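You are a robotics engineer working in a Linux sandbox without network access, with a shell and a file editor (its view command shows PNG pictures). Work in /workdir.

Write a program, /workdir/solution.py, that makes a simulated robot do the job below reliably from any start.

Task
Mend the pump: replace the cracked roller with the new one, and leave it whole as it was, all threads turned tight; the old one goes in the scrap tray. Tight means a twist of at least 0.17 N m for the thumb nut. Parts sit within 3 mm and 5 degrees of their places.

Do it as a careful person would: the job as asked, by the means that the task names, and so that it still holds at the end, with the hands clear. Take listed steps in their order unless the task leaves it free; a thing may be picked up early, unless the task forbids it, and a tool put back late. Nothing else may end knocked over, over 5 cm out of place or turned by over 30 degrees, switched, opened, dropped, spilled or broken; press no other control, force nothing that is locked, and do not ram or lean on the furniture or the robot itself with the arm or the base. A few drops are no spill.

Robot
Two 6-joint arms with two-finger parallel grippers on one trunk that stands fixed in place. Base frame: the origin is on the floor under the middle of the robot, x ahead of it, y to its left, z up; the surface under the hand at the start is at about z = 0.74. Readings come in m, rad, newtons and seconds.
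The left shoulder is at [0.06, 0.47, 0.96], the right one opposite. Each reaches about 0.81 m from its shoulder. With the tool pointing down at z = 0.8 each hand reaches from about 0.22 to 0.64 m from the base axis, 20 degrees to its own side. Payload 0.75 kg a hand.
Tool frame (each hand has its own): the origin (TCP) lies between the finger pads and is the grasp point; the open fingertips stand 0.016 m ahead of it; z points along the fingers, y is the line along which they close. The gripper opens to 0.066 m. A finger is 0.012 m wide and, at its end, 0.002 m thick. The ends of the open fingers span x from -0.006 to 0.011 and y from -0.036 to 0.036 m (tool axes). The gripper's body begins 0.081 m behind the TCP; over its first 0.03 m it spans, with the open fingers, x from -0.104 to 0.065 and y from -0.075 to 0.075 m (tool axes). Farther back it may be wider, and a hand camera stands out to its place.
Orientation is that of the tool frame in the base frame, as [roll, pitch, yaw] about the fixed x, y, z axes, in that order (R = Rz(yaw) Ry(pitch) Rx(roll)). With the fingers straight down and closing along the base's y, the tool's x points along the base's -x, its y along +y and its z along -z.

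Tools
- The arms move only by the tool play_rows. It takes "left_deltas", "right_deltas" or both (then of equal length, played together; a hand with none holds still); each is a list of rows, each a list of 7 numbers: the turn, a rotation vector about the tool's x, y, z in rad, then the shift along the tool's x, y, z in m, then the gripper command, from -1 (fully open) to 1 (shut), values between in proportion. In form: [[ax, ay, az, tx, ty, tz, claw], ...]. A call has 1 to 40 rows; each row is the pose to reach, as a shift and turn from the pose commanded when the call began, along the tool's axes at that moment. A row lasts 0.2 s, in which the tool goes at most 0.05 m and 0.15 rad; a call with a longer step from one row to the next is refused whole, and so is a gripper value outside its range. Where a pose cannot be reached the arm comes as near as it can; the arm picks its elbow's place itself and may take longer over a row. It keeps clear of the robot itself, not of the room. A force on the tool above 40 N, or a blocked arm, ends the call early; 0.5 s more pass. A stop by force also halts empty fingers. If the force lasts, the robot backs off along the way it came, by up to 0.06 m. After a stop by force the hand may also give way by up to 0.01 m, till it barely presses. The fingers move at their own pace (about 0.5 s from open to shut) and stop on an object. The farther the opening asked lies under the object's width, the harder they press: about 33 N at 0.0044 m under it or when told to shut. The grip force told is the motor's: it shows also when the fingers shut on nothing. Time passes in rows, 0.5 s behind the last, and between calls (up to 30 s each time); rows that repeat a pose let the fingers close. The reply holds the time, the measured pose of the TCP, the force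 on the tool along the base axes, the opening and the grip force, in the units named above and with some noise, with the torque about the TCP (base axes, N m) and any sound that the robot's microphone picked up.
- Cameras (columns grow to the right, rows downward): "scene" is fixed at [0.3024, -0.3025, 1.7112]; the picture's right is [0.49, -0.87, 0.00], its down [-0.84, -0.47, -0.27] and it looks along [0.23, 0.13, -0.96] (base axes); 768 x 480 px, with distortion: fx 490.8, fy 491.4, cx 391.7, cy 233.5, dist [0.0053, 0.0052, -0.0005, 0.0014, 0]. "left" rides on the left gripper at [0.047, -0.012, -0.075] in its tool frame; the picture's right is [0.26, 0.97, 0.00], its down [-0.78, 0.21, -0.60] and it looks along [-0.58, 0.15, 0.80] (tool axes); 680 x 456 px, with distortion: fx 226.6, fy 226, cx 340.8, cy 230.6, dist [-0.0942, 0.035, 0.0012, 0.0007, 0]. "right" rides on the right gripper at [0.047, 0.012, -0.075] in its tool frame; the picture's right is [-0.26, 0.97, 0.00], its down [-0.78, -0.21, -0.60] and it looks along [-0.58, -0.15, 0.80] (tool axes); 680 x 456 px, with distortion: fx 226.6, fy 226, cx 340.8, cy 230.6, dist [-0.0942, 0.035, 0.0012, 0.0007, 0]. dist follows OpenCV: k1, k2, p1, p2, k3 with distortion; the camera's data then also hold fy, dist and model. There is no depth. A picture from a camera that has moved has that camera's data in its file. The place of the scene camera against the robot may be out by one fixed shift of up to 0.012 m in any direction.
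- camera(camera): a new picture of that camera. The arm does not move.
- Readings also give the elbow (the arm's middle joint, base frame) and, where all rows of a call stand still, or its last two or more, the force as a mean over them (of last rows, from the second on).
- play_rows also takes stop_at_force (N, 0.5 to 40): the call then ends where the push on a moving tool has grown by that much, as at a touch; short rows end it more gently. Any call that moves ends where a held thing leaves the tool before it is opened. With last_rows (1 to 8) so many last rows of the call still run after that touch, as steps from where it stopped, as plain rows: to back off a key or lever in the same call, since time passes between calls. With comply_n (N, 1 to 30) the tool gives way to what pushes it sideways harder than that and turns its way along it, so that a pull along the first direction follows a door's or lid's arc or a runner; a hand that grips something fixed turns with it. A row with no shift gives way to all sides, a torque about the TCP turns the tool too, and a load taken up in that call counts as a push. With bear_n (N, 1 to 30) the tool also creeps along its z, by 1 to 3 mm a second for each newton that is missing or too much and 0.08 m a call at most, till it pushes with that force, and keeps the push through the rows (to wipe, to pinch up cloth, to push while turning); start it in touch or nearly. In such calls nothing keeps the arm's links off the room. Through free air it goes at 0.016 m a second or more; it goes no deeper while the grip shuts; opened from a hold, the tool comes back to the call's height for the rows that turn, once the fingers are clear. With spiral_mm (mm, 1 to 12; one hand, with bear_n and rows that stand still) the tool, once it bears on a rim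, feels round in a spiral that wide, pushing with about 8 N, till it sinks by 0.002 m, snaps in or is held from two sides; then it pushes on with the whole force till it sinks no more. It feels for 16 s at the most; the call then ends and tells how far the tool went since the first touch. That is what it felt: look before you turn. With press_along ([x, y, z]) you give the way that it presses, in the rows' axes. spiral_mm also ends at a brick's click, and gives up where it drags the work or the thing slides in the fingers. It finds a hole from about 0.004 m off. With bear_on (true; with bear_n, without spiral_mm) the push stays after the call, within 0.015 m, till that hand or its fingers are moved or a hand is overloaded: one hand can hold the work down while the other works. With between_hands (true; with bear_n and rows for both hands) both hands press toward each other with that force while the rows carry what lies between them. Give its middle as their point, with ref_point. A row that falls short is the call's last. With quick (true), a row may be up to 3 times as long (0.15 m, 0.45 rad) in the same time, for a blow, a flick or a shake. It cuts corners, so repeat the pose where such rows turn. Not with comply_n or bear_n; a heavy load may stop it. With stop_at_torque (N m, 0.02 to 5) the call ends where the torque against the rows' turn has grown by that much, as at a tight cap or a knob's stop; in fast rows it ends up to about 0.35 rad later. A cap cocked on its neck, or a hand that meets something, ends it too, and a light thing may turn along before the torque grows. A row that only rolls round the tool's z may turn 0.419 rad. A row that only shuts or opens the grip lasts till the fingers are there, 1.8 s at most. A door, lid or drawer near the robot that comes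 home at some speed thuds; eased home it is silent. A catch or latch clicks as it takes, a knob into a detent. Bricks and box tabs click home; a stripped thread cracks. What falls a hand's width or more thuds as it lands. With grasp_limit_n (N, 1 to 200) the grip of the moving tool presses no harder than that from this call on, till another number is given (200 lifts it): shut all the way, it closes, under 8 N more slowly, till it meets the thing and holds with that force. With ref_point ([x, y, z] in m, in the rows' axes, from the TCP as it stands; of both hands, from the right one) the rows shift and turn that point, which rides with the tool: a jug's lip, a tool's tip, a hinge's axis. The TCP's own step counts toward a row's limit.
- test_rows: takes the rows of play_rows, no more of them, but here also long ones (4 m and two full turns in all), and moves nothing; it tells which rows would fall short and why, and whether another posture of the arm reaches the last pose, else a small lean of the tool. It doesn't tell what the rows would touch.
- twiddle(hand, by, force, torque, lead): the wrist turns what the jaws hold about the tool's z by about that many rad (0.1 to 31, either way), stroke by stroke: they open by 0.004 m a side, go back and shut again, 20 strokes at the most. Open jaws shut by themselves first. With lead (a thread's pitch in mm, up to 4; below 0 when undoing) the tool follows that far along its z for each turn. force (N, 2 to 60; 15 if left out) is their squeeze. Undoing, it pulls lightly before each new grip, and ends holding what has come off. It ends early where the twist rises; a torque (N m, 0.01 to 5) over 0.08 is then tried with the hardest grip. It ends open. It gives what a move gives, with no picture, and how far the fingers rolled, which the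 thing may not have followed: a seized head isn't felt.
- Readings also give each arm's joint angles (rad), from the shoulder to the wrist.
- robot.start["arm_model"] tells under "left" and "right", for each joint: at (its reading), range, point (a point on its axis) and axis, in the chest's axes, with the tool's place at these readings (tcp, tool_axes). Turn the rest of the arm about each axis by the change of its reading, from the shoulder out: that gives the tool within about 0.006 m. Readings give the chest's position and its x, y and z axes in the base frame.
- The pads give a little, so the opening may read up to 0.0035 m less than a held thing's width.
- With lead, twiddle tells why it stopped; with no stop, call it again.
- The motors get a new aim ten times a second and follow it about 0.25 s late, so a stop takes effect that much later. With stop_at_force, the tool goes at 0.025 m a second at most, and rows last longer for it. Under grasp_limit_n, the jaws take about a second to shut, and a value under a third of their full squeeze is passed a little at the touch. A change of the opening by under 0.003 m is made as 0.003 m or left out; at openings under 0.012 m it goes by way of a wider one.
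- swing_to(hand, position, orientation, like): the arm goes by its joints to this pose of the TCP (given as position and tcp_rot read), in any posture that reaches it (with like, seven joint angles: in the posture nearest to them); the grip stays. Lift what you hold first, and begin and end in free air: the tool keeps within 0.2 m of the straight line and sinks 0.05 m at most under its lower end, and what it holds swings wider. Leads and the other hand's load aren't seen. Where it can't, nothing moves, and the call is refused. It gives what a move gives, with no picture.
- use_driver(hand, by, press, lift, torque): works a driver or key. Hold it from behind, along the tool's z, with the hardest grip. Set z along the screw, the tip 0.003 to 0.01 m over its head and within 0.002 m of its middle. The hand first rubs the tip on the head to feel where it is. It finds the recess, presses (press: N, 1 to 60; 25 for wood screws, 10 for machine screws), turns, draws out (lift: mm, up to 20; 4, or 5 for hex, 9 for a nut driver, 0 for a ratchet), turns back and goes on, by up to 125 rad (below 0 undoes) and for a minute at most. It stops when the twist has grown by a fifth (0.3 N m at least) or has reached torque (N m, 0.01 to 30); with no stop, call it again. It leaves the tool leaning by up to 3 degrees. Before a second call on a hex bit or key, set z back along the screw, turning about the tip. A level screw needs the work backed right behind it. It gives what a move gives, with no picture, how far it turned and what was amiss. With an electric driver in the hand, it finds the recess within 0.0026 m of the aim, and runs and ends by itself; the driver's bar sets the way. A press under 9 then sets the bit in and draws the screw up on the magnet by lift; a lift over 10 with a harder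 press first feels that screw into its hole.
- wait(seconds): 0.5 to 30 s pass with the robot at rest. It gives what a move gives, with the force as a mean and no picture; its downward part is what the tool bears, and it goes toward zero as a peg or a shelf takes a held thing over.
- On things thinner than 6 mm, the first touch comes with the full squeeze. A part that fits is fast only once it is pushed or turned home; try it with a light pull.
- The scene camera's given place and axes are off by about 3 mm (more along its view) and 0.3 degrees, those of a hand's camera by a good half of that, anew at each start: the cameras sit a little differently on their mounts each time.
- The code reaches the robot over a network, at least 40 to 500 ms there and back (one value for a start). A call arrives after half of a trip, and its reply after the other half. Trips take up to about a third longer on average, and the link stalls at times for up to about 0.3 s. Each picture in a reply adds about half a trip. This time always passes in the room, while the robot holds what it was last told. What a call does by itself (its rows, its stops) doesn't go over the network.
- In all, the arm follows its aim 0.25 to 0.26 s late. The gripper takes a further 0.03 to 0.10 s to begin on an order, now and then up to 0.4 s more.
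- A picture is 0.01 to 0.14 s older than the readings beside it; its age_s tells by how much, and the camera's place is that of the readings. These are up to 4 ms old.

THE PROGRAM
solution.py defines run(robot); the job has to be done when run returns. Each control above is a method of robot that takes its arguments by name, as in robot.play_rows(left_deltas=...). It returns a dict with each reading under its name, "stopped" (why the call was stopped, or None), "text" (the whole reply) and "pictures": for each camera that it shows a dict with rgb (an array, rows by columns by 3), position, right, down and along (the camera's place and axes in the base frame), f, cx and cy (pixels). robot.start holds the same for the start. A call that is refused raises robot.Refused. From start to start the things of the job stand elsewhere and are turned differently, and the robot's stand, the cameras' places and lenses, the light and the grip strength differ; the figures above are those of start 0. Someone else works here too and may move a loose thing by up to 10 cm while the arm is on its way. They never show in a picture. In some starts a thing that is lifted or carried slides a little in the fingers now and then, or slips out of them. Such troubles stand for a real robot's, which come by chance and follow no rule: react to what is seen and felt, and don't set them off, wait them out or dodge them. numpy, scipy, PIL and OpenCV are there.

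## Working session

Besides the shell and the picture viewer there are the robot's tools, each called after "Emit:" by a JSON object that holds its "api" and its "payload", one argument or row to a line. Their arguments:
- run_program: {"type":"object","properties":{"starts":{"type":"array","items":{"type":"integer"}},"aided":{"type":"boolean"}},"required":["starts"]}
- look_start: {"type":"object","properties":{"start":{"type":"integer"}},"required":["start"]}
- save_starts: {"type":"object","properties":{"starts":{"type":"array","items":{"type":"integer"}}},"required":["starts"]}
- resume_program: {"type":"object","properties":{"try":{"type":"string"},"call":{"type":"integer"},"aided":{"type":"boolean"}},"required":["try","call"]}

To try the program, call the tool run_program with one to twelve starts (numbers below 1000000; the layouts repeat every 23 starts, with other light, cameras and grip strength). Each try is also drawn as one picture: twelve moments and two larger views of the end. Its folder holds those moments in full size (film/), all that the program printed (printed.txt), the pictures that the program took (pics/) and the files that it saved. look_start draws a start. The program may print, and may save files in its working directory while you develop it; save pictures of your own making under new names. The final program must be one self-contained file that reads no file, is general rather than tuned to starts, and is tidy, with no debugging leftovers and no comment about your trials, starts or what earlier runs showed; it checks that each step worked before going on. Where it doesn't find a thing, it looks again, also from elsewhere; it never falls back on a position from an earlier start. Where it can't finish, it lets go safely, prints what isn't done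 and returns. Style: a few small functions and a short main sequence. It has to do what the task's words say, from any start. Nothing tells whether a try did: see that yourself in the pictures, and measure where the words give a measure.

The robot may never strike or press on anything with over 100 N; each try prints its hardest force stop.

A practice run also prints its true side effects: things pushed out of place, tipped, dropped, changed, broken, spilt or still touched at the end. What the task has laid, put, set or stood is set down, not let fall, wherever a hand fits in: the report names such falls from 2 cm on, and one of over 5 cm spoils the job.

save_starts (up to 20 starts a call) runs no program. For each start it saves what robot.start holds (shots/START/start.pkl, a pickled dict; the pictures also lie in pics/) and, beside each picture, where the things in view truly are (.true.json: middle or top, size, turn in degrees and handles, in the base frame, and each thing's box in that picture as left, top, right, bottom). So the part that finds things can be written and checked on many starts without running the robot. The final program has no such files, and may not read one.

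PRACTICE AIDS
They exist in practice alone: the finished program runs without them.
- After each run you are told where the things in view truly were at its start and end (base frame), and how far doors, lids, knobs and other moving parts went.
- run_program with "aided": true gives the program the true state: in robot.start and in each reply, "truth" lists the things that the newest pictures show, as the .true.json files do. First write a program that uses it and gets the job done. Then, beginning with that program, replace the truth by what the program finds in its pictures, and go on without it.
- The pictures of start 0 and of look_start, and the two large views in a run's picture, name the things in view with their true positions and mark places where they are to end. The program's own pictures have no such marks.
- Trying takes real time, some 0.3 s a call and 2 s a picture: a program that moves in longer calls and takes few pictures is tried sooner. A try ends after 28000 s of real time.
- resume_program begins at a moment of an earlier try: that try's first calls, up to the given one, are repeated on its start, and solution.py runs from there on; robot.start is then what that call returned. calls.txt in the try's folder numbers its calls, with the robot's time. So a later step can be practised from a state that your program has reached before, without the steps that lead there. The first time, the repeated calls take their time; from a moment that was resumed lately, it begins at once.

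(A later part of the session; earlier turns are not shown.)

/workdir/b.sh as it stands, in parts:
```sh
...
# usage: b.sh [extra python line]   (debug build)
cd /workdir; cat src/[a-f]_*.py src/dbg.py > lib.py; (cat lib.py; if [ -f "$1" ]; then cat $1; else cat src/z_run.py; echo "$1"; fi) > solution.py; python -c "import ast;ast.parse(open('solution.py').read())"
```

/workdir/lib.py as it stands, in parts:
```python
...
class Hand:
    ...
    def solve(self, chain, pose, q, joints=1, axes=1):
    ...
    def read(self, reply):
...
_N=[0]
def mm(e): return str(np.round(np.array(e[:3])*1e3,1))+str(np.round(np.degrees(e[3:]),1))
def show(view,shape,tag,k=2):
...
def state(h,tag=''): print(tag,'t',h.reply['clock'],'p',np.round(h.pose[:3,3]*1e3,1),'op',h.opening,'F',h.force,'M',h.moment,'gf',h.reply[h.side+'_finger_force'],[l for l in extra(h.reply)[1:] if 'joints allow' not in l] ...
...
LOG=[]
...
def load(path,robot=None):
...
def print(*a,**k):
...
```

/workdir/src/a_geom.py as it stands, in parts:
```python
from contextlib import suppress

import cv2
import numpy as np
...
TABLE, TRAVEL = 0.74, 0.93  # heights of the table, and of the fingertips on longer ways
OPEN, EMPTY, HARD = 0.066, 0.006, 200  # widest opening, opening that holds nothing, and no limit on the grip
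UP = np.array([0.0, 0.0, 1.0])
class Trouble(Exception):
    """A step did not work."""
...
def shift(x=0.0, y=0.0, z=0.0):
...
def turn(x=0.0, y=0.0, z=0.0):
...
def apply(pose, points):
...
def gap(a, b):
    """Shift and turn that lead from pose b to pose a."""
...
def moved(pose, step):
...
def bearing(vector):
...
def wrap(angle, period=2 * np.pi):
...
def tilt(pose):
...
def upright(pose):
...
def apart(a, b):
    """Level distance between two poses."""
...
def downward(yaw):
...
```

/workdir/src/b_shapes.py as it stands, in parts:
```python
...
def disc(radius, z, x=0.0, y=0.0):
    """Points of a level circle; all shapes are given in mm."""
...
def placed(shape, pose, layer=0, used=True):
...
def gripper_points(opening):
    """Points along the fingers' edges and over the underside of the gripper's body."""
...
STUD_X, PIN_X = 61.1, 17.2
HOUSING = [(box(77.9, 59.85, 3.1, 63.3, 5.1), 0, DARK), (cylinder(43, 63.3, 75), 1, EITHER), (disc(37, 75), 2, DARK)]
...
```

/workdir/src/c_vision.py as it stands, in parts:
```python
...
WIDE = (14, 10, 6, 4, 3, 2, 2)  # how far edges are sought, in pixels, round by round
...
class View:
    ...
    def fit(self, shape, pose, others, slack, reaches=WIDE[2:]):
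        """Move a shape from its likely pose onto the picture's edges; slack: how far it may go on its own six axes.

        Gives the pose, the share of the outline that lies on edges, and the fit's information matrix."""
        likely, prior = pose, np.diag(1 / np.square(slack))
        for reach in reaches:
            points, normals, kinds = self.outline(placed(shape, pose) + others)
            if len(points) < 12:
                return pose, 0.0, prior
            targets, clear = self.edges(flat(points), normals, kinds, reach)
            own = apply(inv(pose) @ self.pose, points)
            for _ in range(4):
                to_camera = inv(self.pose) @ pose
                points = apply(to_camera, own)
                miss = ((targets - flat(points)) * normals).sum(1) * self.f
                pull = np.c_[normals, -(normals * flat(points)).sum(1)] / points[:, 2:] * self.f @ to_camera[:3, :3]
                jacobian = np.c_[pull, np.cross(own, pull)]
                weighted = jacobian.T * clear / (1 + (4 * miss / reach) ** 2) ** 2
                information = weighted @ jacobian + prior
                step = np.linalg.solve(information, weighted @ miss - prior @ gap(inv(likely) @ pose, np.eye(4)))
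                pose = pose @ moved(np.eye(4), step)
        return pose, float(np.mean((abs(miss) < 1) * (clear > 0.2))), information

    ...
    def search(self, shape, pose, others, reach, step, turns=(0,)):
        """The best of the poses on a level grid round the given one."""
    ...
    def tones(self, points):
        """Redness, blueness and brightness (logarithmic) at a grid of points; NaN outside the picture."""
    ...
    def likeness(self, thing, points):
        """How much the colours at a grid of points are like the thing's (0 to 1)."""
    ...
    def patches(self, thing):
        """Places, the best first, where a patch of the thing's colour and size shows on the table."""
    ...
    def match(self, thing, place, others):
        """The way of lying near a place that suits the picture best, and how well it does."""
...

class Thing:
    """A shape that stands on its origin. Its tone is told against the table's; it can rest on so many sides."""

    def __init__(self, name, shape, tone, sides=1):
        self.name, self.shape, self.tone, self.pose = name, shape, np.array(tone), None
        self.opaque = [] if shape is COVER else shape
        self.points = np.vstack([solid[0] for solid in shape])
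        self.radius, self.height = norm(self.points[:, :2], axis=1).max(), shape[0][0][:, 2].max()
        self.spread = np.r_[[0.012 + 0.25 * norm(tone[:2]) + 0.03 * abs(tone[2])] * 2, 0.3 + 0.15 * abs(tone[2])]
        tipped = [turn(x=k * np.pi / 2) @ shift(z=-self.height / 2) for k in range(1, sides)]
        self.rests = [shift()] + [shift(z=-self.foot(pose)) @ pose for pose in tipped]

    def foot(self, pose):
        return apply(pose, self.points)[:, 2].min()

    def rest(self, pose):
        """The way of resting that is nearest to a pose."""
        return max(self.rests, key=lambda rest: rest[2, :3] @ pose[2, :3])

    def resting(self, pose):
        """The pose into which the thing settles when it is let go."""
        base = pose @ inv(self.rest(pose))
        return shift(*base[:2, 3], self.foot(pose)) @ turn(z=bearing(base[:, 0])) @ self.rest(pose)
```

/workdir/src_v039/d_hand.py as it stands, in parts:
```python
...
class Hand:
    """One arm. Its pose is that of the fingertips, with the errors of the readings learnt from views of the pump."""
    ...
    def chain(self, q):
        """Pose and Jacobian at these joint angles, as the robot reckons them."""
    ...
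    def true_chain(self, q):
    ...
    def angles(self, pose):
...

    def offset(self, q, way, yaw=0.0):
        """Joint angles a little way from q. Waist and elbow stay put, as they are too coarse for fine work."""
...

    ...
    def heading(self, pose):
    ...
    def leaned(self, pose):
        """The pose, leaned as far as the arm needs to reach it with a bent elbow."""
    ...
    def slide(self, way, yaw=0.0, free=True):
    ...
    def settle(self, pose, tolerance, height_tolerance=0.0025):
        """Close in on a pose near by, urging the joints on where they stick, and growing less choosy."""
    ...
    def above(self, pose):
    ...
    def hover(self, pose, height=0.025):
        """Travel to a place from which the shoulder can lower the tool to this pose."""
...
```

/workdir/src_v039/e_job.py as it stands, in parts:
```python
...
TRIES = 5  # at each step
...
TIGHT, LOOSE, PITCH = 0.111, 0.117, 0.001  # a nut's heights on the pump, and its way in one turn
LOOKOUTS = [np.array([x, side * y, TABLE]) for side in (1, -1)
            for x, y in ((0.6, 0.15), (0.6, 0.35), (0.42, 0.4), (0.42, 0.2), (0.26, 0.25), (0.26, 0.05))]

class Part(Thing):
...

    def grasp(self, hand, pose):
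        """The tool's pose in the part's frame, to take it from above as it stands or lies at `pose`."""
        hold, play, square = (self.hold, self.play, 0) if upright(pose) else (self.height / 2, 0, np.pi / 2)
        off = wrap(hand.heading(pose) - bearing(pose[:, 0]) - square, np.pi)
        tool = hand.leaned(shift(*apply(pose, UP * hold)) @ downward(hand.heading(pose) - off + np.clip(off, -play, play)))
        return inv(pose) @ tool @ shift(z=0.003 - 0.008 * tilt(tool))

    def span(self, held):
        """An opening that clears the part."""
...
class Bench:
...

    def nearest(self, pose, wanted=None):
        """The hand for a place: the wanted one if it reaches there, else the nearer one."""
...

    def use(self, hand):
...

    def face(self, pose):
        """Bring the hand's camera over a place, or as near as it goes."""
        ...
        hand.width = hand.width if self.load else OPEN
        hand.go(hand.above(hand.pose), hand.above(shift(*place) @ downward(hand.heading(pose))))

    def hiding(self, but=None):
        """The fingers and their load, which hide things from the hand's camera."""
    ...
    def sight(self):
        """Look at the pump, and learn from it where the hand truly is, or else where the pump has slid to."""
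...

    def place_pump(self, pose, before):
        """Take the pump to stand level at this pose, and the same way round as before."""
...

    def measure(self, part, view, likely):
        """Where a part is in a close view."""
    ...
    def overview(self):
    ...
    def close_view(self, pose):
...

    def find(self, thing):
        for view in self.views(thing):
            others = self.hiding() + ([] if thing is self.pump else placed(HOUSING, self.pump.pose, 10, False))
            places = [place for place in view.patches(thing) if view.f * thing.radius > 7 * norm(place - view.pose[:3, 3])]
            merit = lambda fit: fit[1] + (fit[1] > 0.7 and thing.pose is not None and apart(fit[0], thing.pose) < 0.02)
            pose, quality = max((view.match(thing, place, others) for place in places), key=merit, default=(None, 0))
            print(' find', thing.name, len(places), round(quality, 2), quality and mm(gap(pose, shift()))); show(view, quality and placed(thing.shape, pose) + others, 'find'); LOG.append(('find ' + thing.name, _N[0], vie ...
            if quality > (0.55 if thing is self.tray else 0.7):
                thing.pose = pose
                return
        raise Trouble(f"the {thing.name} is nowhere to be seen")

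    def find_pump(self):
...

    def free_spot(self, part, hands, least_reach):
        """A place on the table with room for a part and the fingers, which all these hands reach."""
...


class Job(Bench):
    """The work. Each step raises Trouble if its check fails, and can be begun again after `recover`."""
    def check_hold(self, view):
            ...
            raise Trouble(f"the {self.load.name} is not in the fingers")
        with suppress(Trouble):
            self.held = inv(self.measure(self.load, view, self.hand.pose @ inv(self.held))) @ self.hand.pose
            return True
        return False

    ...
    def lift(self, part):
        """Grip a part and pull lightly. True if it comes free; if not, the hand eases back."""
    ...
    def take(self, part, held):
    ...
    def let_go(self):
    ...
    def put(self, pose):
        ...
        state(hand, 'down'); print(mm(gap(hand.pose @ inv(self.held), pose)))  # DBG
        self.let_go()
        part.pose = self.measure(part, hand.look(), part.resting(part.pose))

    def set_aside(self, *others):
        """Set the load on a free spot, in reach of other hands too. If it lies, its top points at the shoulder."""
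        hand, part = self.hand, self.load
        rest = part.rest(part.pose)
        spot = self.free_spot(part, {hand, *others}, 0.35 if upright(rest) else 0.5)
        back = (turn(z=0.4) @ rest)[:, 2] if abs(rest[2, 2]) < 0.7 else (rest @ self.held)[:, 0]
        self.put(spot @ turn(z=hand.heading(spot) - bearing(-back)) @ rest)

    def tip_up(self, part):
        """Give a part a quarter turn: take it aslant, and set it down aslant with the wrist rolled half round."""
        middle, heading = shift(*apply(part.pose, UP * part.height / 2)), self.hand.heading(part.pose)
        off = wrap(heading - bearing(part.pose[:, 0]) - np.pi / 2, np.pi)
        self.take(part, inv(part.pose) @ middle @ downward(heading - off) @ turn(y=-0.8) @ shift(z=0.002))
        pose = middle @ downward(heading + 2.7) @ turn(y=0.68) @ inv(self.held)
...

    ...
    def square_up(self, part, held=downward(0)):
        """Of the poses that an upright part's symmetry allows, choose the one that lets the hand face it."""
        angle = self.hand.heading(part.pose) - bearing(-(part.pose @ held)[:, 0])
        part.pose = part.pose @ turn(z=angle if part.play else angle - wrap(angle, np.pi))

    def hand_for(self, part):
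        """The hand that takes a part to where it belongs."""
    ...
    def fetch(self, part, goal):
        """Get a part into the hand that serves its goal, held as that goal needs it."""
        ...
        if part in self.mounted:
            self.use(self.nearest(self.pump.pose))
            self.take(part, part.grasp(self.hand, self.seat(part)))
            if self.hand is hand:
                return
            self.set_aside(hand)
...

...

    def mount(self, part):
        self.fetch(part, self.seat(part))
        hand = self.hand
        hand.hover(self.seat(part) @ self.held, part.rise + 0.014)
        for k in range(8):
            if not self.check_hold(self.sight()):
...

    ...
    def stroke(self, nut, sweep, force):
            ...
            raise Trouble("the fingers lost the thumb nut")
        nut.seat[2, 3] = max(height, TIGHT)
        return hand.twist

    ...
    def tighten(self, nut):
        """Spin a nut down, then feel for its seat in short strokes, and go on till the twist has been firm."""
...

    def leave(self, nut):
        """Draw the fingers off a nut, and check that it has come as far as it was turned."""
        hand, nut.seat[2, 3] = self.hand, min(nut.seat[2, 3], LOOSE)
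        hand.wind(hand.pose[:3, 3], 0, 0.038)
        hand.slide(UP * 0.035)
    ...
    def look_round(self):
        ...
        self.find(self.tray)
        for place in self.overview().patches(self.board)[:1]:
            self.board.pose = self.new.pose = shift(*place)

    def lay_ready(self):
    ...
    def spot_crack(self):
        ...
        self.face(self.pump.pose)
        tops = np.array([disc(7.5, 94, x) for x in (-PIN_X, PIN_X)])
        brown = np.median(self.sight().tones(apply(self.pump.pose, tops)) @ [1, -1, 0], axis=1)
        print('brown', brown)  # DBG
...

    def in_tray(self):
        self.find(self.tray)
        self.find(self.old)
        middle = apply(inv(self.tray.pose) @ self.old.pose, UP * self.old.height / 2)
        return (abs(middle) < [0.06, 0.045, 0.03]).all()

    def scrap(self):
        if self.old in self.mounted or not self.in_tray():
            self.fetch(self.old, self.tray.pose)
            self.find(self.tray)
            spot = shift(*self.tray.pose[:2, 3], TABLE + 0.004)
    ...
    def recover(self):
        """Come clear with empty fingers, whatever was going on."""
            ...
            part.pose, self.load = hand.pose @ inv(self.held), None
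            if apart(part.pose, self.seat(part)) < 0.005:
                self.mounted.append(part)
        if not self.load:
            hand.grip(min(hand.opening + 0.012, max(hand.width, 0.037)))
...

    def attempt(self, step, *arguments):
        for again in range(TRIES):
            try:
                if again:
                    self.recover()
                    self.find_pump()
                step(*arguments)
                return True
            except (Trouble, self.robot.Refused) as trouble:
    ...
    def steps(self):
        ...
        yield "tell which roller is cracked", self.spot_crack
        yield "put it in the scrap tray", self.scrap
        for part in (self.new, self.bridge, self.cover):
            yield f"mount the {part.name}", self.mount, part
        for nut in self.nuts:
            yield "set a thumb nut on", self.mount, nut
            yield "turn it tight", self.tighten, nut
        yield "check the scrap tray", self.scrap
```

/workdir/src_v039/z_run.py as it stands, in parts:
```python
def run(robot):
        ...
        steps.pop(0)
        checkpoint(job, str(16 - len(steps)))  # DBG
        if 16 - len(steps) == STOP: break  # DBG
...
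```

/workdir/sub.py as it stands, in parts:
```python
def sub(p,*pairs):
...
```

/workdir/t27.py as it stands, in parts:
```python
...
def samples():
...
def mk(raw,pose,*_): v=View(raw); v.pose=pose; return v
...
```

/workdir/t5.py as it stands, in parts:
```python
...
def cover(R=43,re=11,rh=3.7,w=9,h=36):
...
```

```bash
cd /workdir && python - <<'E'
from sub import sub
sub('src/e_job.py',
("""            for x, y in ((0.6, 0.15), (0.6, 0.35), (0.42, 0.4), (0.42, 0.2), (0.26, 0.25), (0.26, 0.05))]""",
 """            for x, y in ((0.26, 0.05), (0.42, 0.2), (0.6, 0.15), (0.6, 0.35), (0.42, 0.4), (0.26, 0.25))]"""),
('''    def grasp(self, hand, pose):
        """The tool's pose in the part's frame, to take it from above as it stands or lies at `pose`."""
        hold, play, square = (self.hold, self.play, 0) if upright(pose) else (self.height / 2, 0, np.pi / 2)
        off = wrap(hand.heading(pose) - bearing(pose[:, 0]) - square, np.pi)
        tool = hand.leaned(shift(*apply(pose, UP * hold)) @ downward(hand.heading(pose) - off + np.clip(off, -play, play)))
''','''    def grasp(self, hand, pose, yaw=0.0, lean=0.0):
        """The tool's pose in the part's frame, to take it from above as it stands or lies at `pose`."""
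        hold, play, square = (self.hold, self.play, 0) if upright(pose) else (self.height / 2, 0, np.pi / 2)
        off = wrap(hand.heading(pose) - bearing(pose[:, 0]) - square, np.pi)
        yaw += hand.heading(pose) - off + np.clip(off, -play, play)
        tool = hand.leaned(shift(*apply(pose, UP * hold)) @ downward(yaw) @ turn(y=-lean))
'''),
('''    def find(self, thing):
        for view in self.views(thing):
            others = self.hiding() + ([] if thing is self.pump else placed(HOUSING, self.pump.pose, 10, False))
            places = [place for place in view.patches(thing) if view.f * thing.radius > 7 * norm(place - view.pose[:3, 3])]
            merit = lambda fit: fit[1] + (fit[1] > 0.7 and thing.pose is not None and apart(fit[0], thing.pose) < 0.02)
            pose, quality = max((view.match(thing, place, others) for place in places), key=merit, default=(None, 0))
            print(' find', thing.name, len(places), round(quality, 2), quality and mm(gap(pose, shift()))); show(view, quality and placed(thing.shape, pose) + others, 'find'); LOG.append(('find ' + thing.name, _N[0], view.raw, view.pose, None, pose, others, self.robot.last.get('truth'), self.pump.pose))  # DBG
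            if quality > (0.55 if thing is self.tray else 0.7):
                thing.pose = pose
                return
''','''    def spot(self, thing, view):
        """The thing's likeliest pose on the table in a view, and how well it fits there."""
        others = self.hiding() + ([] if thing is self.pump else placed(HOUSING, self.pump.pose, 10, False))
        places = [place for place in view.patches(thing)
                  if view.f * thing.radius > 7 * norm(place - view.pose[:3, 3]) and not self.is_twin(thing, shift(*place))]
        merit = lambda fit: fit[1] + (fit[1] > 0.7 and thing.pose is not None and apart(fit[0], thing.pose) < 0.02)
        pose, quality = max((view.match(thing, place, others) for place in places), key=merit, default=(None, 0))
        print(' find', thing.name, len(places), round(quality, 2), quality and mm(gap(pose, shift()))); show(view, quality and placed(thing.shape, pose) + others, 'find'); LOG.append(('find ' + thing.name, _N[0], view.raw, view.pose, None, pose, others, self.robot.last.get('truth'), self.pump.pose))  # DBG
        return pose, quality

    def is_twin(self, thing, pose):
        """Whether the other thumb nut, or the roller that stays, is known to be at this pose."""
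        if thing is self.new:
            return apart(self.pump.pose @ turn(z=np.pi) @ thing.seat, pose) < 0.015
        return any(norm(gap(self.place(nut), pose)[:3]) < 0.015 for nut in self.nuts if nut is not thing and thing in self.nuts)

    def find(self, thing):
        enough = 0.55 if thing in (self.tray, self.board) else 0.7
        for view in self.views(thing):
            pose, quality = self.spot(thing, view)
            if 0.45 < quality <= enough:
                pose, quality = self.spot(thing, self.close_view(pose))
            if quality > enough:
                thing.pose = pose
                return
'''),
('''    def nearest(self, pose, wanted=None):''','''    def place(self, thing):
        return self.seat(thing) if thing in self.mounted else thing.pose

    def nearest(self, pose, wanted=None):'''),
('''    def face(self, pose):''','''    def face(self, pose, yaw=0.0):'''),
('''hand.above(shift(*place) @ downward(hand.heading(pose))))''','''hand.above(shift(*place) @ downward(hand.heading(pose) + yaw)))'''),
('''    def place_pump(self, pose, before):''','''    def visit_pump(self, yaw=0.0):
        self.use(self.nearest(self.pump.pose))
        self.face(self.pump.pose, yaw)
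        return self.sight()

    def place_pump(self, pose, before):'''),
('''    def free_spot(self, part, hands, least_reach):''','''    def find_on_pump(self, part):
        """Where a part is on the pump, or None. Views from three sides tell its height too."""
        looks = [(self.visit_pump(yaw), self.hiding()) for yaw in (0, 1.2, -1.2)]
        LOG.append(('survey', part.name, [(v.raw, v.pose, o) for v, o in looks], self.pump.pose, self.seat(part), self.robot.last.get('truth')))  # DBG
        for guesses in chain([[self.seat(part)]], (view.perches(part, self.pump.pose) for view, _ in looks)):
            fits = [fit_all(part, guess, looks) for guess in guesses]
            pose, quality = max(fits, key=lambda fit: fit[1] - self.is_twin(part, fit[0]))
            print(' on pump', part.name, round(quality, 2), mm(gap(inv(self.pump.pose) @ pose, shift()))); show(looks[0][0], placed(part.shape, pose), 'on')  # DBG
            if quality > 0.65:
                return pose

    def room(self, part, held):
        """How far the hand keeps from all other things when it reaches for a part."""
        points = apply(part.pose @ held, gripper_points(part.span(held)))
        hulls = [ConvexHull(solid[0]).equations for thing in self.things if thing not in (part, self.board)
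                 and self.place(thing) is not None for solid in placed(thing.shape, self.place(thing)) if len(solid[0]) > 48]
        return min((points @ hull[:, :3].T + hull[:, 3]).max(1).min() for hull in hulls)

    def roomy_grasp(self, part):
        """The plainest grasp that has room, and that the arm can make."""
        hand, step = self.hand, np.pi / (6 if part.play and tilt(part.pose) < 0.7 else 2)

        def merit(choice):
            held = part.grasp(hand, part.pose, *choice)
            return min(self.room(part, held), 0.003) - np.abs(choice) @ [0.001, 0.004] + hand.reaches(part.pose @ held)
        return part.grasp(hand, part.pose, *max(product(np.arange(-np.pi, 3, step), (0, 0.3, 0.6)), key=merit))

    def free_spot(self, part, hands, least_reach):'''),
('''        middle, heading = shift(*apply(part.pose, UP * part.height / 2)), self.hand.heading(part.pose)
        off = wrap(heading - bearing(part.pose[:, 0]) - np.pi / 2, np.pi)
''','''        middle, heading = shift(*apply(part.pose, UP * part.height / 2)), self.hand.heading(part.pose)
        off = wrap(heading - bearing(part.pose[:, 2]), np.pi) if tilt(part.pose) > 0.7 else 0
'''),
('''        for _ in range(4):
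            if part.pose is not None:
                self.use(self.nearest(part.pose, hand))
            self.find(part)
            if upright(part.pose) and 0.33 < apart(hand.shoulder, part.pose) < Hand.REACH:
                return
            self.use(self.nearest(part.pose, self.hand))
            if upright(part.pose):
                self.square_up(part)
            self.take(part, part.grasp(self.hand, part.pose))
''','''        for again in range(5):
            if part.pose is not None:
                self.use(self.nearest(part.pose, hand))
            self.find(part)
            if upright(part.pose) and 0.33 < apart(hand.shoulder, part.pose) < Hand.REACH:
                if again or self.room(part, part.grasp(hand, part.pose)) > 0.003:
                    return
            self.use(self.nearest(part.pose, self.hand))
            self.square_up(part)
            self.take(part, self.roomy_grasp(part))
'''),
('''        """Of the poses that an upright part's symmetry allows, choose the one that lets the hand face it."""
        angle = self.hand.heading(part.pose) - bearing(-(part.pose @ held)[:, 0])
        part.pose = part.pose @ turn(z=angle if part.play else angle - wrap(angle, np.pi))
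''','''        """Of the poses that an upright part's symmetry allows, choose the one that lets the hand face it."""
        if upright(part.pose):
            angle = self.hand.heading(part.pose) - bearing(-(part.pose @ held)[:, 0])
            part.pose = part.pose @ turn(z=angle if part.play else angle - wrap(angle, np.pi))
'''),
('''    def mount(self, part):
        self.fetch(part, self.seat(part))
''','''    def mount(self, part):
        if part in self.mounted:
            return
        self.fetch(part, self.seat(part))
'''),
('''        self.let_go()
        self.check_seat(part)

    def check_seat(self, part):
        view = self.sight()
        pose = inv(self.seat(part)) @ self.measure(part, view, self.seat(part))
        if norm(pose[:3, 3]) > 0.0028 or tilt(pose) > 0.08:
            raise Trouble(f"the {part.name} does not sit as it should")
''','''        self.let_go()
        view = self.sight()
        if not self.seated(part, self.measure(part, view, self.seat(part))):
            raise Trouble(f"the {part.name} does not sit as it should")

    def seated(self, part, pose):
        """Whether a part at this pose is on its seat; a nut's is anywhere along its thread."""
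        off, height = inv(self.seat(part)) @ pose, pose[2, 3] - TABLE
        if part in self.nuts:
            off[2, 3] = height - np.clip(height, TIGHT, LOOSE)
        return norm(off[:3, 3]) < 0.0028 and tilt(off) < 0.08 and upright(off)
'''),
('''        nut.seat[2, 3] = max(height, TIGHT)
''','''        nut.seat[2, 3] = np.clip(height, TIGHT, LOOSE)
'''),
('''    def leave(self, nut):
        """Draw the fingers off a nut, and check that it has come as far as it was turned."""
        hand, nut.seat[2, 3] = self.hand, min(nut.seat[2, 3], LOOSE)
''','''    def fasten(self, nut):
        if nut not in self.mounted:
            nut.seat[2, 3] = LOOSE
        self.mount(nut)
        self.tighten(nut)

    def leave(self, nut):
        """Draw the fingers off a nut, and check that it has come as far as it was turned."""
        hand = self.hand
'''),
('''        for place in self.overview().patches(self.board)[:1]:
            self.board.pose = self.new.pose = shift(*place)
''','''        with suppress(Trouble):
            self.find(self.board)
        self.new.pose = self.board.pose
'''),
('''        self.use(self.nearest(self.pump.pose))
        self.face(self.pump.pose)
        tops = np.array([disc(7.5, 94, x) for x in (-PIN_X, PIN_X)])
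        brown = np.median(self.sight().tones(''','''        tops = np.array([disc(7.5, 94, x) for x in (-PIN_X, PIN_X)])
        brown = np.median(self.visit_pump().tones('''),
('''    def in_tray(self):
        self.find(self.tray)
        self.find(self.old)
        middle = apply(inv(self.tray.pose) @ self.old.pose, UP * self.old.height / 2)
        return (abs(middle) < [0.06, 0.045, 0.03]).all()

    def scrap(self):
        if self.old in self.mounted or not self.in_tray():
            self.fetch(self.old, self.tray.pose)
''','''    def in_tray(self, part):
        self.find(self.tray)
        self.find(part)
        middle = apply(inv(self.tray.pose) @ part.pose, UP * part.height / 2)
        return (abs(middle) < [0.06, 0.045, 0.03]).all()

    def scrap(self, part):
        if part in self.mounted or not self.in_tray(part):
            self.fetch(part, self.tray.pose)
'''),
('''            if apart(part.pose, self.seat(part)) < 0.005:
                self.mounted.append(part)
''',''),
('''    def attempt(self, step, *arguments):
        for again in range(TRIES):
            try:
                if again:
                    self.recover()
                    self.find_pump()
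                step(*arguments)
''','''    def grope(self, part):
        """Feel for the cover's handle on the pump, since a clear thing does not show there. Gives its pose, or None."""
        hand, held = self.hand, part.grasp(self.hand, self.seat(part))
        hand.width = 0.036
        hand.hover(self.seat(part) @ held, 0.035)
        self.sight()
        hand.settle(shift(z=0.02) @ self.seat(part) @ held, 0.002)
        for hand.width in (0.036, 0.036, 0.036, 0.036, 0.028, 0.02, 0):
            hand.slide(-UP * min(gap(hand.pose, self.seat(part) @ held)[2], 0.005), free=False)
            state(hand, 'grope')  # DBG
        return hand.pose @ inv(held) if hand.opening > EMPTY else None

    def clear_pump(self, part):
        """See whether a part is on its seat. If it lies on the pump in any other way, take it off."""
        pose = self.find_on_pump(part) if part.opaque else self.grope(part)
        if part in self.mounted:
            self.mounted.remove(part)
        if pose is None:
            return
        part.pose = pose
        if not part.opaque:
            self.lift(part)
        elif self.seated(part, pose):
            return self.mounted.append(part)
        else:
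            self.square_up(part)
            self.take(part, self.roomy_grasp(part))
        self.set_aside()

    def review(self, part=None):
        """Look what has become of the pump, and of a part that was last seen on or over it."""
        if self.pump.pose is None:
            return
        try:
            self.visit_pump()
        except Trouble:
            self.find_pump()
            self.visit_pump()
        if part and self.place(part) is not None and apart(self.place(part), self.pump.pose) < 0.15:
            self.clear_pump(part)

    def attempt(self, step, *part):
        for again in range(TRIES):
            try:
                if again:
                    self.recover()
                    self.review(*part)
                step(*part)
'''),
('''        yield "put it in the scrap tray", self.scrap
''','''        yield "put it in the scrap tray", self.scrap, self.old
'''),
('''            yield "set a thumb nut on", self.mount, nut
            yield "turn it tight", self.tighten, nut
        yield "check the scrap tray", self.scrap
''','''            yield "screw a thumb nut on tight", self.fasten, nut
        yield "check the scrap tray", self.scrap, self.old
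'''))
sub('src/a_geom.py',("from contextlib import suppress\n","from contextlib import suppress\nfrom itertools import chain, product\n"))
sub('src/z_run.py',("16 - len","14 - len"))
sub('src/d_hand.py',('''    def offset(self, q, way, yaw=0.0):''','''    def reaches(self, pose):
        q = self.angles(pose)
        return norm(gap(self.true_chain(q)[0], pose)) < 0.001 and abs(q[:, None] - self.limits).min() > 0.15

    def offset(self, q, way, yaw=0.0):'''))
sub('src/c_vision.py',('''

class Thing:''','''
    def perches(self, thing, pump):
        """Guesses at where a thing may rest on the pump: on its housing, among its rollers or on its cover."""
        turns = np.arange(0, np.pi, 0.005 / thing.radius)
        return [self.search(placed(thing.shape, rest), pump @ shift(z=height), [], 0.075, 0.0025, turns) @ rest
                for height in (0.0633, 0.085, 0.111) for rest in thing.rests]


def fit_all(thing, pose, looks):
    """Fit a thing to several views, each given with what hides things in it. Gives the pose and how well it suits."""
    for view, others in looks:
        pose = view.fit(thing.shape, pose, others, [0.006] * 3 + [0.15] * 3, WIDE[1:])[0]
    body, qualities, alike = thing.shape[0][0], [], []
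    for view, others in looks:
        pose, quality, _ = view.fit(thing.shape, pose, others, [0.001] * 3 + [0.03] * 3, WIDE[3:])
        qualities.append(quality)
        alike.append(view.likeness(thing, apply(pose, [0.7 * body + 0.3 * body.mean(0)])).mean())
    return pose, np.mean(sorted(qualities)[-2:]) * (max(alike) > 0.3)


class Thing:'''))
E
./b.sh ""; cat > t32.py <<'E'
from t27 import *
import time,sys,lib
from multiprocessing import Pool
class R: Refused=Exception; start=pickle.load(open('shots/0/start.pkl','rb')); last={}
def work(s):
    tag,name,frm,pump,mounted,seat,views=s
    if name=='cover': return None
    job=Job(R); P={p.name:p for p in job.things}; job.pump.pose=pump; t0=time.process_time()
    part=P[name] if 'nut' not in name else job.nuts[int(seat[0,3]<0)]
    part.seat=seat; job.mounted=[]
    for n,st in mounted:
        p=P[n] if 'nut' not in n else job.nuts[int(st[0,3]<0)]; p.seat=st; job.mounted.append(p)
    for n in job.nuts: n.pose=job.seat(n)
    V=iter(views); cur=[0]; L=[]
    def vis(yaw): cur[0]=next(V); return mk(*cur[0])
    job.visit_pump=vis; job.hiding=lambda:cur[0][2]
    lib.print=lambda *a,**k:L.append(f'{a[2]} {a[3]}'); lib.show=lambda *a:0
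    pose=job.find_on_pump(part); g=''
    if pose is not None and not job.seated(part,pose):
        part.pose=pose; job.hand=job.nearest(pump); job.square_up(part); h=job.roomy_grasp(part); t=pose@h
        g=f'room {job.room(part,h)*1e3:.1f} plain {job.room(part,part.grasp(job.hand,pose))*1e3:.1f} q {job.hand.angles(t).round(2)} lean {tilt(t):.2f}'
    T={tuple(o['centre']):o for v in views for o in v[3] if name in o['name']}
    T=[((apply(inv(pump),o['centre'])*1e3).round().astype(int).tolist(),o['tilt']) for o in T.values()]
    return f"{tag} {name} {T} {time.process_time()-t0:.0f}s {'NONE' if pose is None else 'seated' if job.seated(part,pose) else 'PERCHED '+g}\n      "+' | '.join(' '.join(l.split()) for l in L)
if __name__=='__main__':
    S=[s for s in samples() if len(sys.argv)<2 or s[0] in sys.argv]
    with Pool(2) as p:
        for l in p.imap(work,S):
            if l: print(l,flush=True)
E
python t32.py
```

```text
300.0 thumb nut [([64, 5, 126], 0), ([-59, 3, 120], 0)] 0s seated
      1.0 [ 61.1 0. 117.3][ 0.9 -0.1 0.9]
300.1 thumb nut [([63, 4, 126], 0), ([-60, 5, 126], 0)] 0s seated
      1.0 [-60.9 0.3 117.6][ 1. -0.3 0.7]
300.2 cracked roller [([180, -138, 14], 0)] 16s NONE
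      0.0 [-17.2 1.9 63.3][5.3 6.9 0.9] | 0.0 [17.2 0.3 66.2][-0. -0. 0.2] | 0.0 [17.2 0.2 66.1][ 0.1 -0.1 0.5] | 0.0 [17.2 0.2 66. ][ 0. -0.1 104.7]
300.3 new roller [([-16, 5, 80], 0)] 0s seated
      0.9 [-17.2 0.3 67.2][-0.7 -0.3 -0.4]
301.0 thumb nut [([20, 18, 124], 90), ([-74, 14, 120], 0)] 12s PERCHED room 4.5 plain 4.5 q [ 0.69  0.88  0.82 -0.    1.15 -0.4 ] lean 0.29
      0.0 [ 63.1 -1.4 119.6][ 0.2 -0. 0. ] | 0.96 [ 42.7 2.1 122.9][-68.8 -69.7 69. ]
301.1 thumb nut [([20, 18, 124], 90), ([-74, 14, 126], 0)] 0s seated
      0.77 [-60.7 0.3 116.9][-0.2 1.1 -1.6]
302.0 thumb nut [([-62, -4, 120], 0), ([60, -5, 126], 0)] 0s seated
      1.0 [ 61.7 0.1 116.8][-0.9 0.5 0.5]
302.1 thumb nut [([-68, -2, 126], 0), ([54, -3, 126], 0)] 0s seated
      0.98 [-61.5 -0.2 117.6][-0.7 0.1 2.5]
302.2 cracked roller [([10, -3, 80], 0)] 0s seated
      0.85 [17.6 0.1 65.2][ 0.5 -1.1 0.1]
302.3 new roller [([11, -2, 108], 0)] 0s seated
      0.69 [16.9 -0.6 67.2][-0.3 -0.3 1.1]
302.4 bridge [([-16, -23, 83], 86)] 17s PERCHED room 1.9 plain -3.3 q [ 0.95  0.66  1.44 -0.69  0.77  1.35] lean 0.60
      0.0 [-0.6 -0.9 95.7][-7.6 -1.5 2.3] | 0.75 [-11.9 -29.1 90.1][ 20. 119.3 112.9]
303.0 thumb nut [([66, 2, 126], 0), ([-57, -3, 120], 0)] 0s seated
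      0.97 [ 63.2 -1.1 114.7][0. 0.3 0.3]
303.1 thumb nut [([66, 2, 126], 0), ([-57, -3, 126], 0)] 0s seated
      0.86 [-60.3 -0.2 117.4][-1. 0.7 -0.3]
304.0 thumb nut [([55, -10, 126], 0), ([-67, -9, 120], 0)] 0s seated
      0.97 [ 62.9 0.4 116.1][-0.8 -1.2 0.7]
304.1 thumb nut [([49, -10, 126], 0), ([-73, -10, 126], 0)] 1s PERCHED room 11.8 plain 11.8 q [ 0.83  0.64  1.22 -0.    1.28  0.22] lean 0.00
      0.94 [-66.7 -0.3 117. ][-0.5 0.6 -0.2]
305.0 thumb nut [] 11s PERCHED room 6.6 plain 6.6 q [0.77 0.87 0.83 0.   1.2  0.21] lean 0.24
      0.27 [ 51.9 1.5 110.4][-3.3 -2.6 0.2] | 1.0 [ 51.4 1.7 123.8][-73. -62.7 63.4]
305.1 thumb nut [] 0s seated
      0.93 [-61. 0.2 116.8][-0.7 0.9 2.2]
305.2 cracked roller [] 15s NONE
      0.0 [-16. -8.6 70.2][-2. 3.8 -0.6] | 0.0 [16.6 -0.3 66.5][-0.1 -0.5 -0.4] | 0.0 [16.3 -0.3 67.1][-0.2 -0.5 26.4] | 0.0 [16.5 -0.3 66.7][ -0.7 -0.2 129.2]
305.3 new roller [([-13, -94, 11], 90)] 16s NONE
      0.0 [-17.7 3.4 68.3][-5. 9.6 -1.1] | 0.0 [53. 38.3 72.1][89.6 -0.1 -0.2] | 0.39 [-14.6 14.3 109.4][-1.5 7.6 -1.4] | 0.0 [ 34.3 -25.9 95.8][92.4 1.2 1.8]
306.0 thumb nut [] 14s PERCHED room 3.7 plain 3.7 q [0.75 0.87 0.83 0.   1.18 0.8 ] lean 0.26
      0.53 [ 50.4 -7.8 108.2][ 1.8 -5.4 -0. ] | 1.0 [ 53.7 -2.9 123.3][-50.9 -92.7 90.7]
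306.1 thumb nut [] 12s PERCHED room 2.8 plain 2.8 q [0.75 0.88 0.83 0.   1.19 0.8 ] lean 0.25
      0.09 [-62.1 2.8 115.8][-5.9 -6.6 0.2] | 0.71 [ 36.3 -13.7 122.5][51.8 93.2 90.4]
307.0 thumb nut [([-56, -9, 120], 0), ([66, -9, 126], 0)] 0s seated
      0.98 [ 61.2 -0.6 117.6][-2.8 -0.6 0.9]
307.1 thumb nut [([-58, -11, 126], 0), ([64, -9, 126], 0)] 0s seated
      0.96 [-61.5 -0.9 118. ][-0.6 0.4 1.8]
308.0 thumb nut [([-56, -4, 120], 0), ([10, -467, -731], 180)] 14s PERCHED room 4.5 plain 4.5 q [ 0.87  0.84  0.89 -0.    1.3  -1.55] lean 0.12
      0.0 [ 59.6 -2.9 114. ][ 4.1 -0.9 -0.3] | 0.93 [-61.5 1. 130.8][ -99.6 -145.7 -2.7]
308.1 thumb nut [([-42, -12, 124], 90)] 19s PERCHED room 6.3 plain 6.3 q [ 0.85  0.81  0.93 -0.    1.32 -1.23] lean 0.08
      0.26 [-57.7 -2.5 114.9][ 1.2 1.4 -0.3] | 0.35 [-53.9 0.6 83. ][ 0.2 1.9 22.1] | 0.8 [-55.1 -6.8 123.7][68.5 71.2 70.7]
308.2 cracked roller [([21, -5, 80], 0)] 0s seated
      0.88 [17. -0. 65.5][ 0.7 -0.3 0.1]
308.3 new roller [([67, 52, 77], 0)] 18s NONE
      0.0 [16.9 -0.7 66.7][ 1.1 -0.2 1.1] | 0.5 [-35. -1.4 92. ][72.9 66.5 65.4] | 0.51 [-30.7 23.9 74.2][84.1 38.3 38.6] | 0.36 [63. 45.3 81.6][ 7.3 -6.2 155.5]
308.4 bridge [([4, -5, 100], 0)] 0s seated
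      0.94 [-0.4 -1.3 95.7][-1. 1. 0.7]
309.0 thumb nut [([45, 24, 72], 180), ([-70, -5, 120], 0)] 12s PERCHED room 6.6 plain 6.6 q [ 0.96  0.79  0.97 -0.    1.38  0.01] lean 0.00
      0.08 [ 59.4 1.1 116.3][-1.8 -1.4 0. ] | 0.93 [-61.1 -0.2 132.3][ -3.5 -179.2 4.1]
309.1 thumb nut [([45, 24, 72], 180), ([-142, 35, 9], 180)] 11s PERCHED room 3.2 plain -13.3 q [ 0.65  0.61  1.51  0.28  0.83 -0.95] lean 0.30
      0.0 [-56.6 3.1 112.2][-6.5 -2.5 -0.4] | 0.82 [54.3 31.3 80.5][-179.7 -0.3 0.5]
309.2 bridge [([-11, -5, 100], 0)] 0s seated
      0.95 [-0.5 1.3 95.5][ 1.3 -0.6 -0.1]
311.0 thumb nut [([360, 167, 9], 180), ([-65, -5, 120], 0)] 18s PERCHED room 6.6 plain 6.6 q [0.62 0.76 1.02 0.   1.36 1.09] lean 0.00
      0.0 [ 57.9 -7.9 122.7][-0.7 -3.5 -0.2] | 0.29 [ 19.3 -28.1 94.1][70.5 70.5 68.2] | 0.68 [-61.4 0.5 133.9][179.3 -0.8 2.2]
311.1 thumb nut [([360, 167, 9], 180), ([-133, -23, 9], 180)] 28s NONE
      0.22 [-61.6 4.4 115.7][-3.2 4.5 -0.3] | 0.4 [ 19.6 -29.4 93.4][70.5 69.3 68. ] | 0.45 [ 74.7 -45.9 124.5][-70.2 -72.3 68.2] | 0.37 [-31.7 -5.2 109.2][ -1.7 -9.6 177.2]
311.2 bridge [([-5, -26, 80], 167)] 14s PERCHED room -0.1 plain -6.7 q [ 0.56  1.1   0.35  0.21  1.68 -2.08] lean 0.23
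      0.0 [-1.6 2.4 90.8][ 7.8 10.5 -6.7] | 0.95 [ -0.3 -23.2 74.1][ -1.2 16.5 176.8]
312.0 thumb nut [([-61, -1, 120], 0), ([68, 47, 76], 90)] 13s PERCHED room 6.6 plain 6.6 q [ 0.88  0.83  0.89 -0.    1.28 -0.16] lean 0.14
      0.23 [ 53.2 -5.3 115.9][-0.9 -3.1 -0.8] | 0.86 [-61. -0.1 132.1][-171.8 -33. 1. ]
312.1 thumb nut [([68, 48, 76], 90)] 28s PERCHED room 4.1 plain -4.4 q [ 0.49  1.05  0.71  0.56  1.29 -2.14] lean 0.55
      0.08 [-60.9 -0.6 116.7][-0. -0. -0.1] | 0.46 [ 2.4 -16.1 77.4][ -7.5 124.3 -123. ] | 0.33 [-63.3 22.8 74.4][ 0.9 126.6 126.7] | 0.67 [70.2 37. 78.3][-90.6 -14.5 13.5]
```

```bash
cd /workdir && python - <<'E'
from sub import sub
s=open('src/c_vision.py').read()
a=s.index('def fit_all'); b=s.index('class Thing:')
s=s[:a]+'''def fit_all(thing, pose, looks):
    """Fit a thing to several views, each given with what hides things in it. Gives the pose and how well it suits."""
    slack, body = np.array([0.001] * 3 + [0.025] * 3), thing.shape[0][0]
    for k, scale in enumerate((6, 3, 1), 1):
        fits = [view.fit(thing.shape, pose, others, scale * slack, WIDE[k:]) for view, others in looks]
        weights = [(quality ** 4 + 1e-6) * inv(inv(information) + np.diag(slack ** 2)) for _, quality, information in fits]
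        pull = sum(weight @ gap(inv(pose) @ fit[0], shift()) for weight, fit in zip(weights, fits))
        pose = pose @ moved(shift(), np.linalg.solve(sum(weights), pull))
    alike = max(view.likeness(thing, apply(pose, [0.7 * body + 0.3 * body.mean(0)])).mean() for view, _ in looks)
    return pose, np.mean(sorted(fit[1] for fit in fits)[-2:]) * (alike > 0.3)


'''+s[b:]
open('src/c_vision.py','w').write(s)
sub('src/e_job.py',("any(norm(gap(self.place(nut), pose)[:3]) < 0.015 for nut in self.nuts if nut is not thing and thing in self.nuts)",
"thing in self.nuts and any(apart(self.place(nut), pose) < 0.015 for nut in self.nuts if nut is not thing)"))
E
./b.sh ""; python t32.py | cut -c1-230
```

```text
300.0 thumb nut [([64, 5, 126], 0), ([-59, 3, 120], 0)] 0s seated
      1.0 [ 61.1 0.2 117.5][1. 0.1 0.4]
300.1 thumb nut [([63, 4, 126], 0), ([-60, 5, 126], 0)] 0s seated
      1.0 [-60.9 0.4 117.5][ 1.2 -0.3 0.5]
300.2 cracked roller [([180, -138, 14], 0)] 15s NONE
      0.0 [-17.8 2.5 65.2][4.8 7.8 0.7] | 0.0 [17.1 0.4 66.3][-0.1 0.1 -0.1] | 0.0 [17.1 0.3 66.2][-0.1 0.1 -0.1] | 0.0 [17.1 0.3 66.2][ 0. 0.3 104.1]
300.3 new roller [([-16, 5, 80], 0)] 0s seated
      0.9 [-17.2 0.2 67.2][-0.5 -0.1 -0.3]
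301.0 thumb nut [([20, 18, 124], 90), ([-74, 14, 120], 0)] 11s PERCHED room 4.7 plain 4.7 q [ 0.69  0.88  0.83 -0.    1.15 -0.41] lean 0.29
      0.0 [ 62.5 -1.5 119.9][ 0.6 -0.1 0. ] | 0.96 [ 42.5 2.5 123.1][-68.9 -70.2 69.5]
301.1 thumb nut [([20, 18, 124], 90), ([-74, 14, 126], 0)] 0s seated
      0.8 [-61. -0.4 116.2][-2.1 0.2 0. ]
302.0 thumb nut [([-62, -4, 120], 0), ([60, -5, 126], 0)] 0s seated
      1.0 [ 61.4 -0.3 117.2][-0.7 -0.2 0.4]
302.1 thumb nut [([-68, -2, 126], 0), ([54, -3, 126], 0)] 0s seated
      0.98 [-61.7 -0.1 117.5][-0.8 0.2 0.7]
302.2 cracked roller [([10, -3, 80], 0)] 0s seated
      0.85 [17.3 -0.1 65.8][ 0.8 -0.8 -0.2]
302.3 new roller [([11, -2, 108], 0)] 0s seated
      0.72 [16.7 -0.5 67.3][-0.4 0. 0.4]
302.4 bridge [([-16, -23, 83], 86)] 15s PERCHED room 0.4 plain 0.4 q [0.78 0.89 0.91 0.   1.28 0.74] lean 0.06
      0.0 [ 0.5 -0.5 92.9][-1.9 3.6 0.4] | 0.92 [-10.4 -25.9 82.6][ 21.2 123.3 110.8]
303.0 thumb nut [([66, 2, 126], 0), ([-57, -3, 120], 0)] 0s seated
      0.94 [ 62.5 -0.4 115.5][0.3 0.2 0. ]
303.1 thumb nut [([66, 2, 126], 0), ([-57, -3, 126], 0)] 0s seated
      0.88 [-60.6 -0.7 116.7][-2.4 -1.2 -0.6]
304.0 thumb nut [([55, -10, 126], 0), ([-67, -9, 120], 0)] 0s seated
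      1.0 [ 62. -0. 116.5][-0.4 0.2 0.2]
304.1 thumb nut [([49, -10, 126], 0), ([-73, -10, 126], 0)] 1s PERCHED room 11.7 plain 11.7 q [ 0.83  0.64  1.22 -0.    1.28  0.22] lean 0.00
      0.94 [-66.5 -0.4 116.9][ 0.2 0.6 -0.2]
305.0 thumb nut [] 12s PERCHED room 6.6 plain 6.6 q [0.77 0.87 0.84 0.   1.2  0.16] lean 0.24
      0.0 [ 59.9 -2.8 115.2][ 0.9 -0.7 -0. ] | 1.0 [ 51.2 2.3 123.7][-72.4 -66. 64.7]
305.1 thumb nut [] 0s seated
      0.93 [-61.3 -0.2 116.6][-0.9 1.4 1.2]
305.2 cracked roller [] 15s NONE
      0.0 [-18.7 3. 72.2][-6.4 -9.8 -0.6] | 0.0 [16.3 -0. 66.3][-0.2 -0.4 -0.4] | 0.0 [16.5 -0. 66.1][-0.3 -0.5 26. ] | 0.0 [16.5 -0. 66. ][ -0.6 -0. 130. ]
305.3 new roller [([-13, -94, 11], 90)] 16s NONE
      0.0 [-16.6 4. 66.8][-4.6 5. -0.6] | 0.0 [55.8 37.1 70.6][91.3 1. 0. ] | 0.0 [55.7 57.6 70.5][88.8 -0.8 -1.7] | 0.0 [ 33.9 -26.3 96.3][90.2 0.1 0.2]
306.0 thumb nut [] 10s PERCHED room 4.0 plain 4.0 q [0.75 0.87 0.84 0.   1.18 0.84] lean 0.26
      0.14 [ 58.6 -1.1 113. ][-1.7 -2.5 0.3] | 1.0 [ 52.2 -2.8 123.8][-50. -93.9 92.8]
306.1 thumb nut [] 9s PERCHED room 1.7 plain 1.7 q [0.75 0.87 0.84 0.   1.19 0.87] lean 0.25
      0.22 [-61.8 2.6 116.4][1.6 0.9 0.2] | 0.76 [ 35.4 -14.6 122.6][48.7 94.7 94.5]
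307.0 thumb nut [([-56, -9, 120], 0), ([66, -9, 126], 0)] 0s seated
      0.98 [ 61.1 -0.3 117.5][-1.7 -0.2 -0.1]
307.1 thumb nut [([-58, -11, 126], 0), ([64, -9, 126], 0)] 0s seated
      0.96 [-61.8 -1. 118.2][-0.7 0.3 0.7]
308.0 thumb nut [([-56, -4, 120], 0), ([10, -467, -731], 180)] 24s NONE
      0.0 [ 59.7 -3.4 115. ][ 5.3 -2.3 0.4] | 0.48 [-70.2 13.9 104.2][84.8 20.1 21.4] | 0.39 [-67.9 21.3 86.9][ 3.7 0.3 22.3] | 0.4 [-35.7 -47.7 102.7][ -0.2 130.4 -123.9]
308.1 thumb nut [([-42, -12, 124], 90)] 18s PERCHED room 7.8 plain 7.8 q [ 0.85  0.82  0.91 -0.    1.34 -1.3 ] lean 0.07
      0.33 [-57.1 -2. 114.4][ 2. 1.9 -0.2] | 0.36 [57.8 26.2 76.3][-89.3 -0.6 0.4] | 0.69 [-54.6 -8.2 124.8][66. 72.1 74.9]
308.2 cracked roller [([21, -5, 80], 0)] 0s seated
      0.89 [17.2 -0.3 66.3][ 0.6 -0.2 -0.1]
308.3 new roller [([67, 52, 77], 0)] 11s NONE
      0.0 [16.7 -0.7 66.7][0.9 0. 0.5] | 0.48 [-35.2 -3.1 95.5][76.5 65.6 60.8] | 0.54 [-30.8 22.8 74.9][85. 41.3 40. ] | 0.47 [61.1 46. 76.7][ 7.2 3.5 150. ]
308.4 bridge [([4, -5, 100], 0)] 0s seated
      0.94 [-0.2 -1.3 95.6][-2. 0. 0.3]
309.0 thumb nut [([45, 24, 72], 180), ([-70, -5, 120], 0)] 9s PERCHED room 3.0 plain -14.8 q [ 0.63  0.65  1.43  0.33  0.94 -1.25] lean 0.30
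      0.0 [ 55.7 1.7 115.1][-1.9 -0.8 -0. ] | 0.85 [53.9 31.7 81.1][-166.5 -68. -0.4]
309.1 thumb nut [([45, 24, 72], 180), ([-142, 35, 9], 180)] 9s PERCHED room 4.1 plain -13.4 q [ 0.65  0.61  1.51  0.28  0.83 -0.95] lean 0.30
      0.0 [-56.7 2.1 110.7][-2.9 0.6 -0.1] | 0.84 [53.9 31.6 81.3][-179.9 -0.2 -0.1]
309.2 bridge [([-11, -5, 100], 0)] 0s seated
      0.96 [-0.6 1.2 95.6][ 1.3 -0. -0.5]
311.0 thumb nut [([360, 167, 9], 180), ([-65, -5, 120], 0)] 25s NONE
      0.0 [ 61.6 2.4 115.6][-0.3 0.2 -0.4] | 0.39 [53. 41.5 71.7][-84.9 -0.7 0.4] | 0.39 [52.9 41.5 71.7][ 0.6 -120.9 -132.9] | 0.37 [ 5. -16.8 120.9][ -1. 130.4 -124. ]
311.1 thumb nut [([360, 167, 9], 180), ([-133, -23, 9], 180)] 25s NONE
      0.26 [-61.1 0.1 113.3][-4.1 0.1 0.3] | 0.34 [ 55.2 -30. 69.3][ -0.1 130.3 -124.1] | 0.39 [ 73.1 -46.2 125.3][-71.6 -68.5 66.5] | 0.35 [ 33.3 -43.9 76.3][57.3 85.6 85.5]
311.2 bridge [([-5, -26, 80], 167)] 14s PERCHED room -1.2 plain -6.2 q [ 0.67  1.14  0.35 -0.1   1.65 -1.96] lean 0.11
      0.0 [-0. 0.7 91.3][ 5.7 8.9 -3.7] | 0.96 [ -1.6 -22.9 76.3][ 2. 17.2 176.5]
312.0 thumb nut [([-61, -1, 120], 0), ([68, 47, 76], 90)] 10s PERCHED room -0.9 plain -3.9 q [0.66 0.95 0.84 0.   1.12 1.6 ] lean 0.23
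      0.14 [ 58.4 -1.3 115.2][ 0.6 -1. -0.1] | 0.74 [66.4 37.3 75.9][-91.9 1.3 -1.3]
312.1 thumb nut [([68, 48, 76], 90)] 23s PERCHED room 4.1 plain -4.4 q [ 0.49  1.05  0.71  0.56  1.29 -2.13] lean 0.56
      0.31 [-59.3 -4.4 111.9][2.2 0.9 0. ] | 0.56 [62.9 47.2 95. ][ 0.3 -129.8 124.1] | 0.37 [ 0.2 -24.9 86.6][ 0.4 -1.2 110.6] | 0.69 [70.1 37.3 78.3][-91. -14.1 13.5]
```

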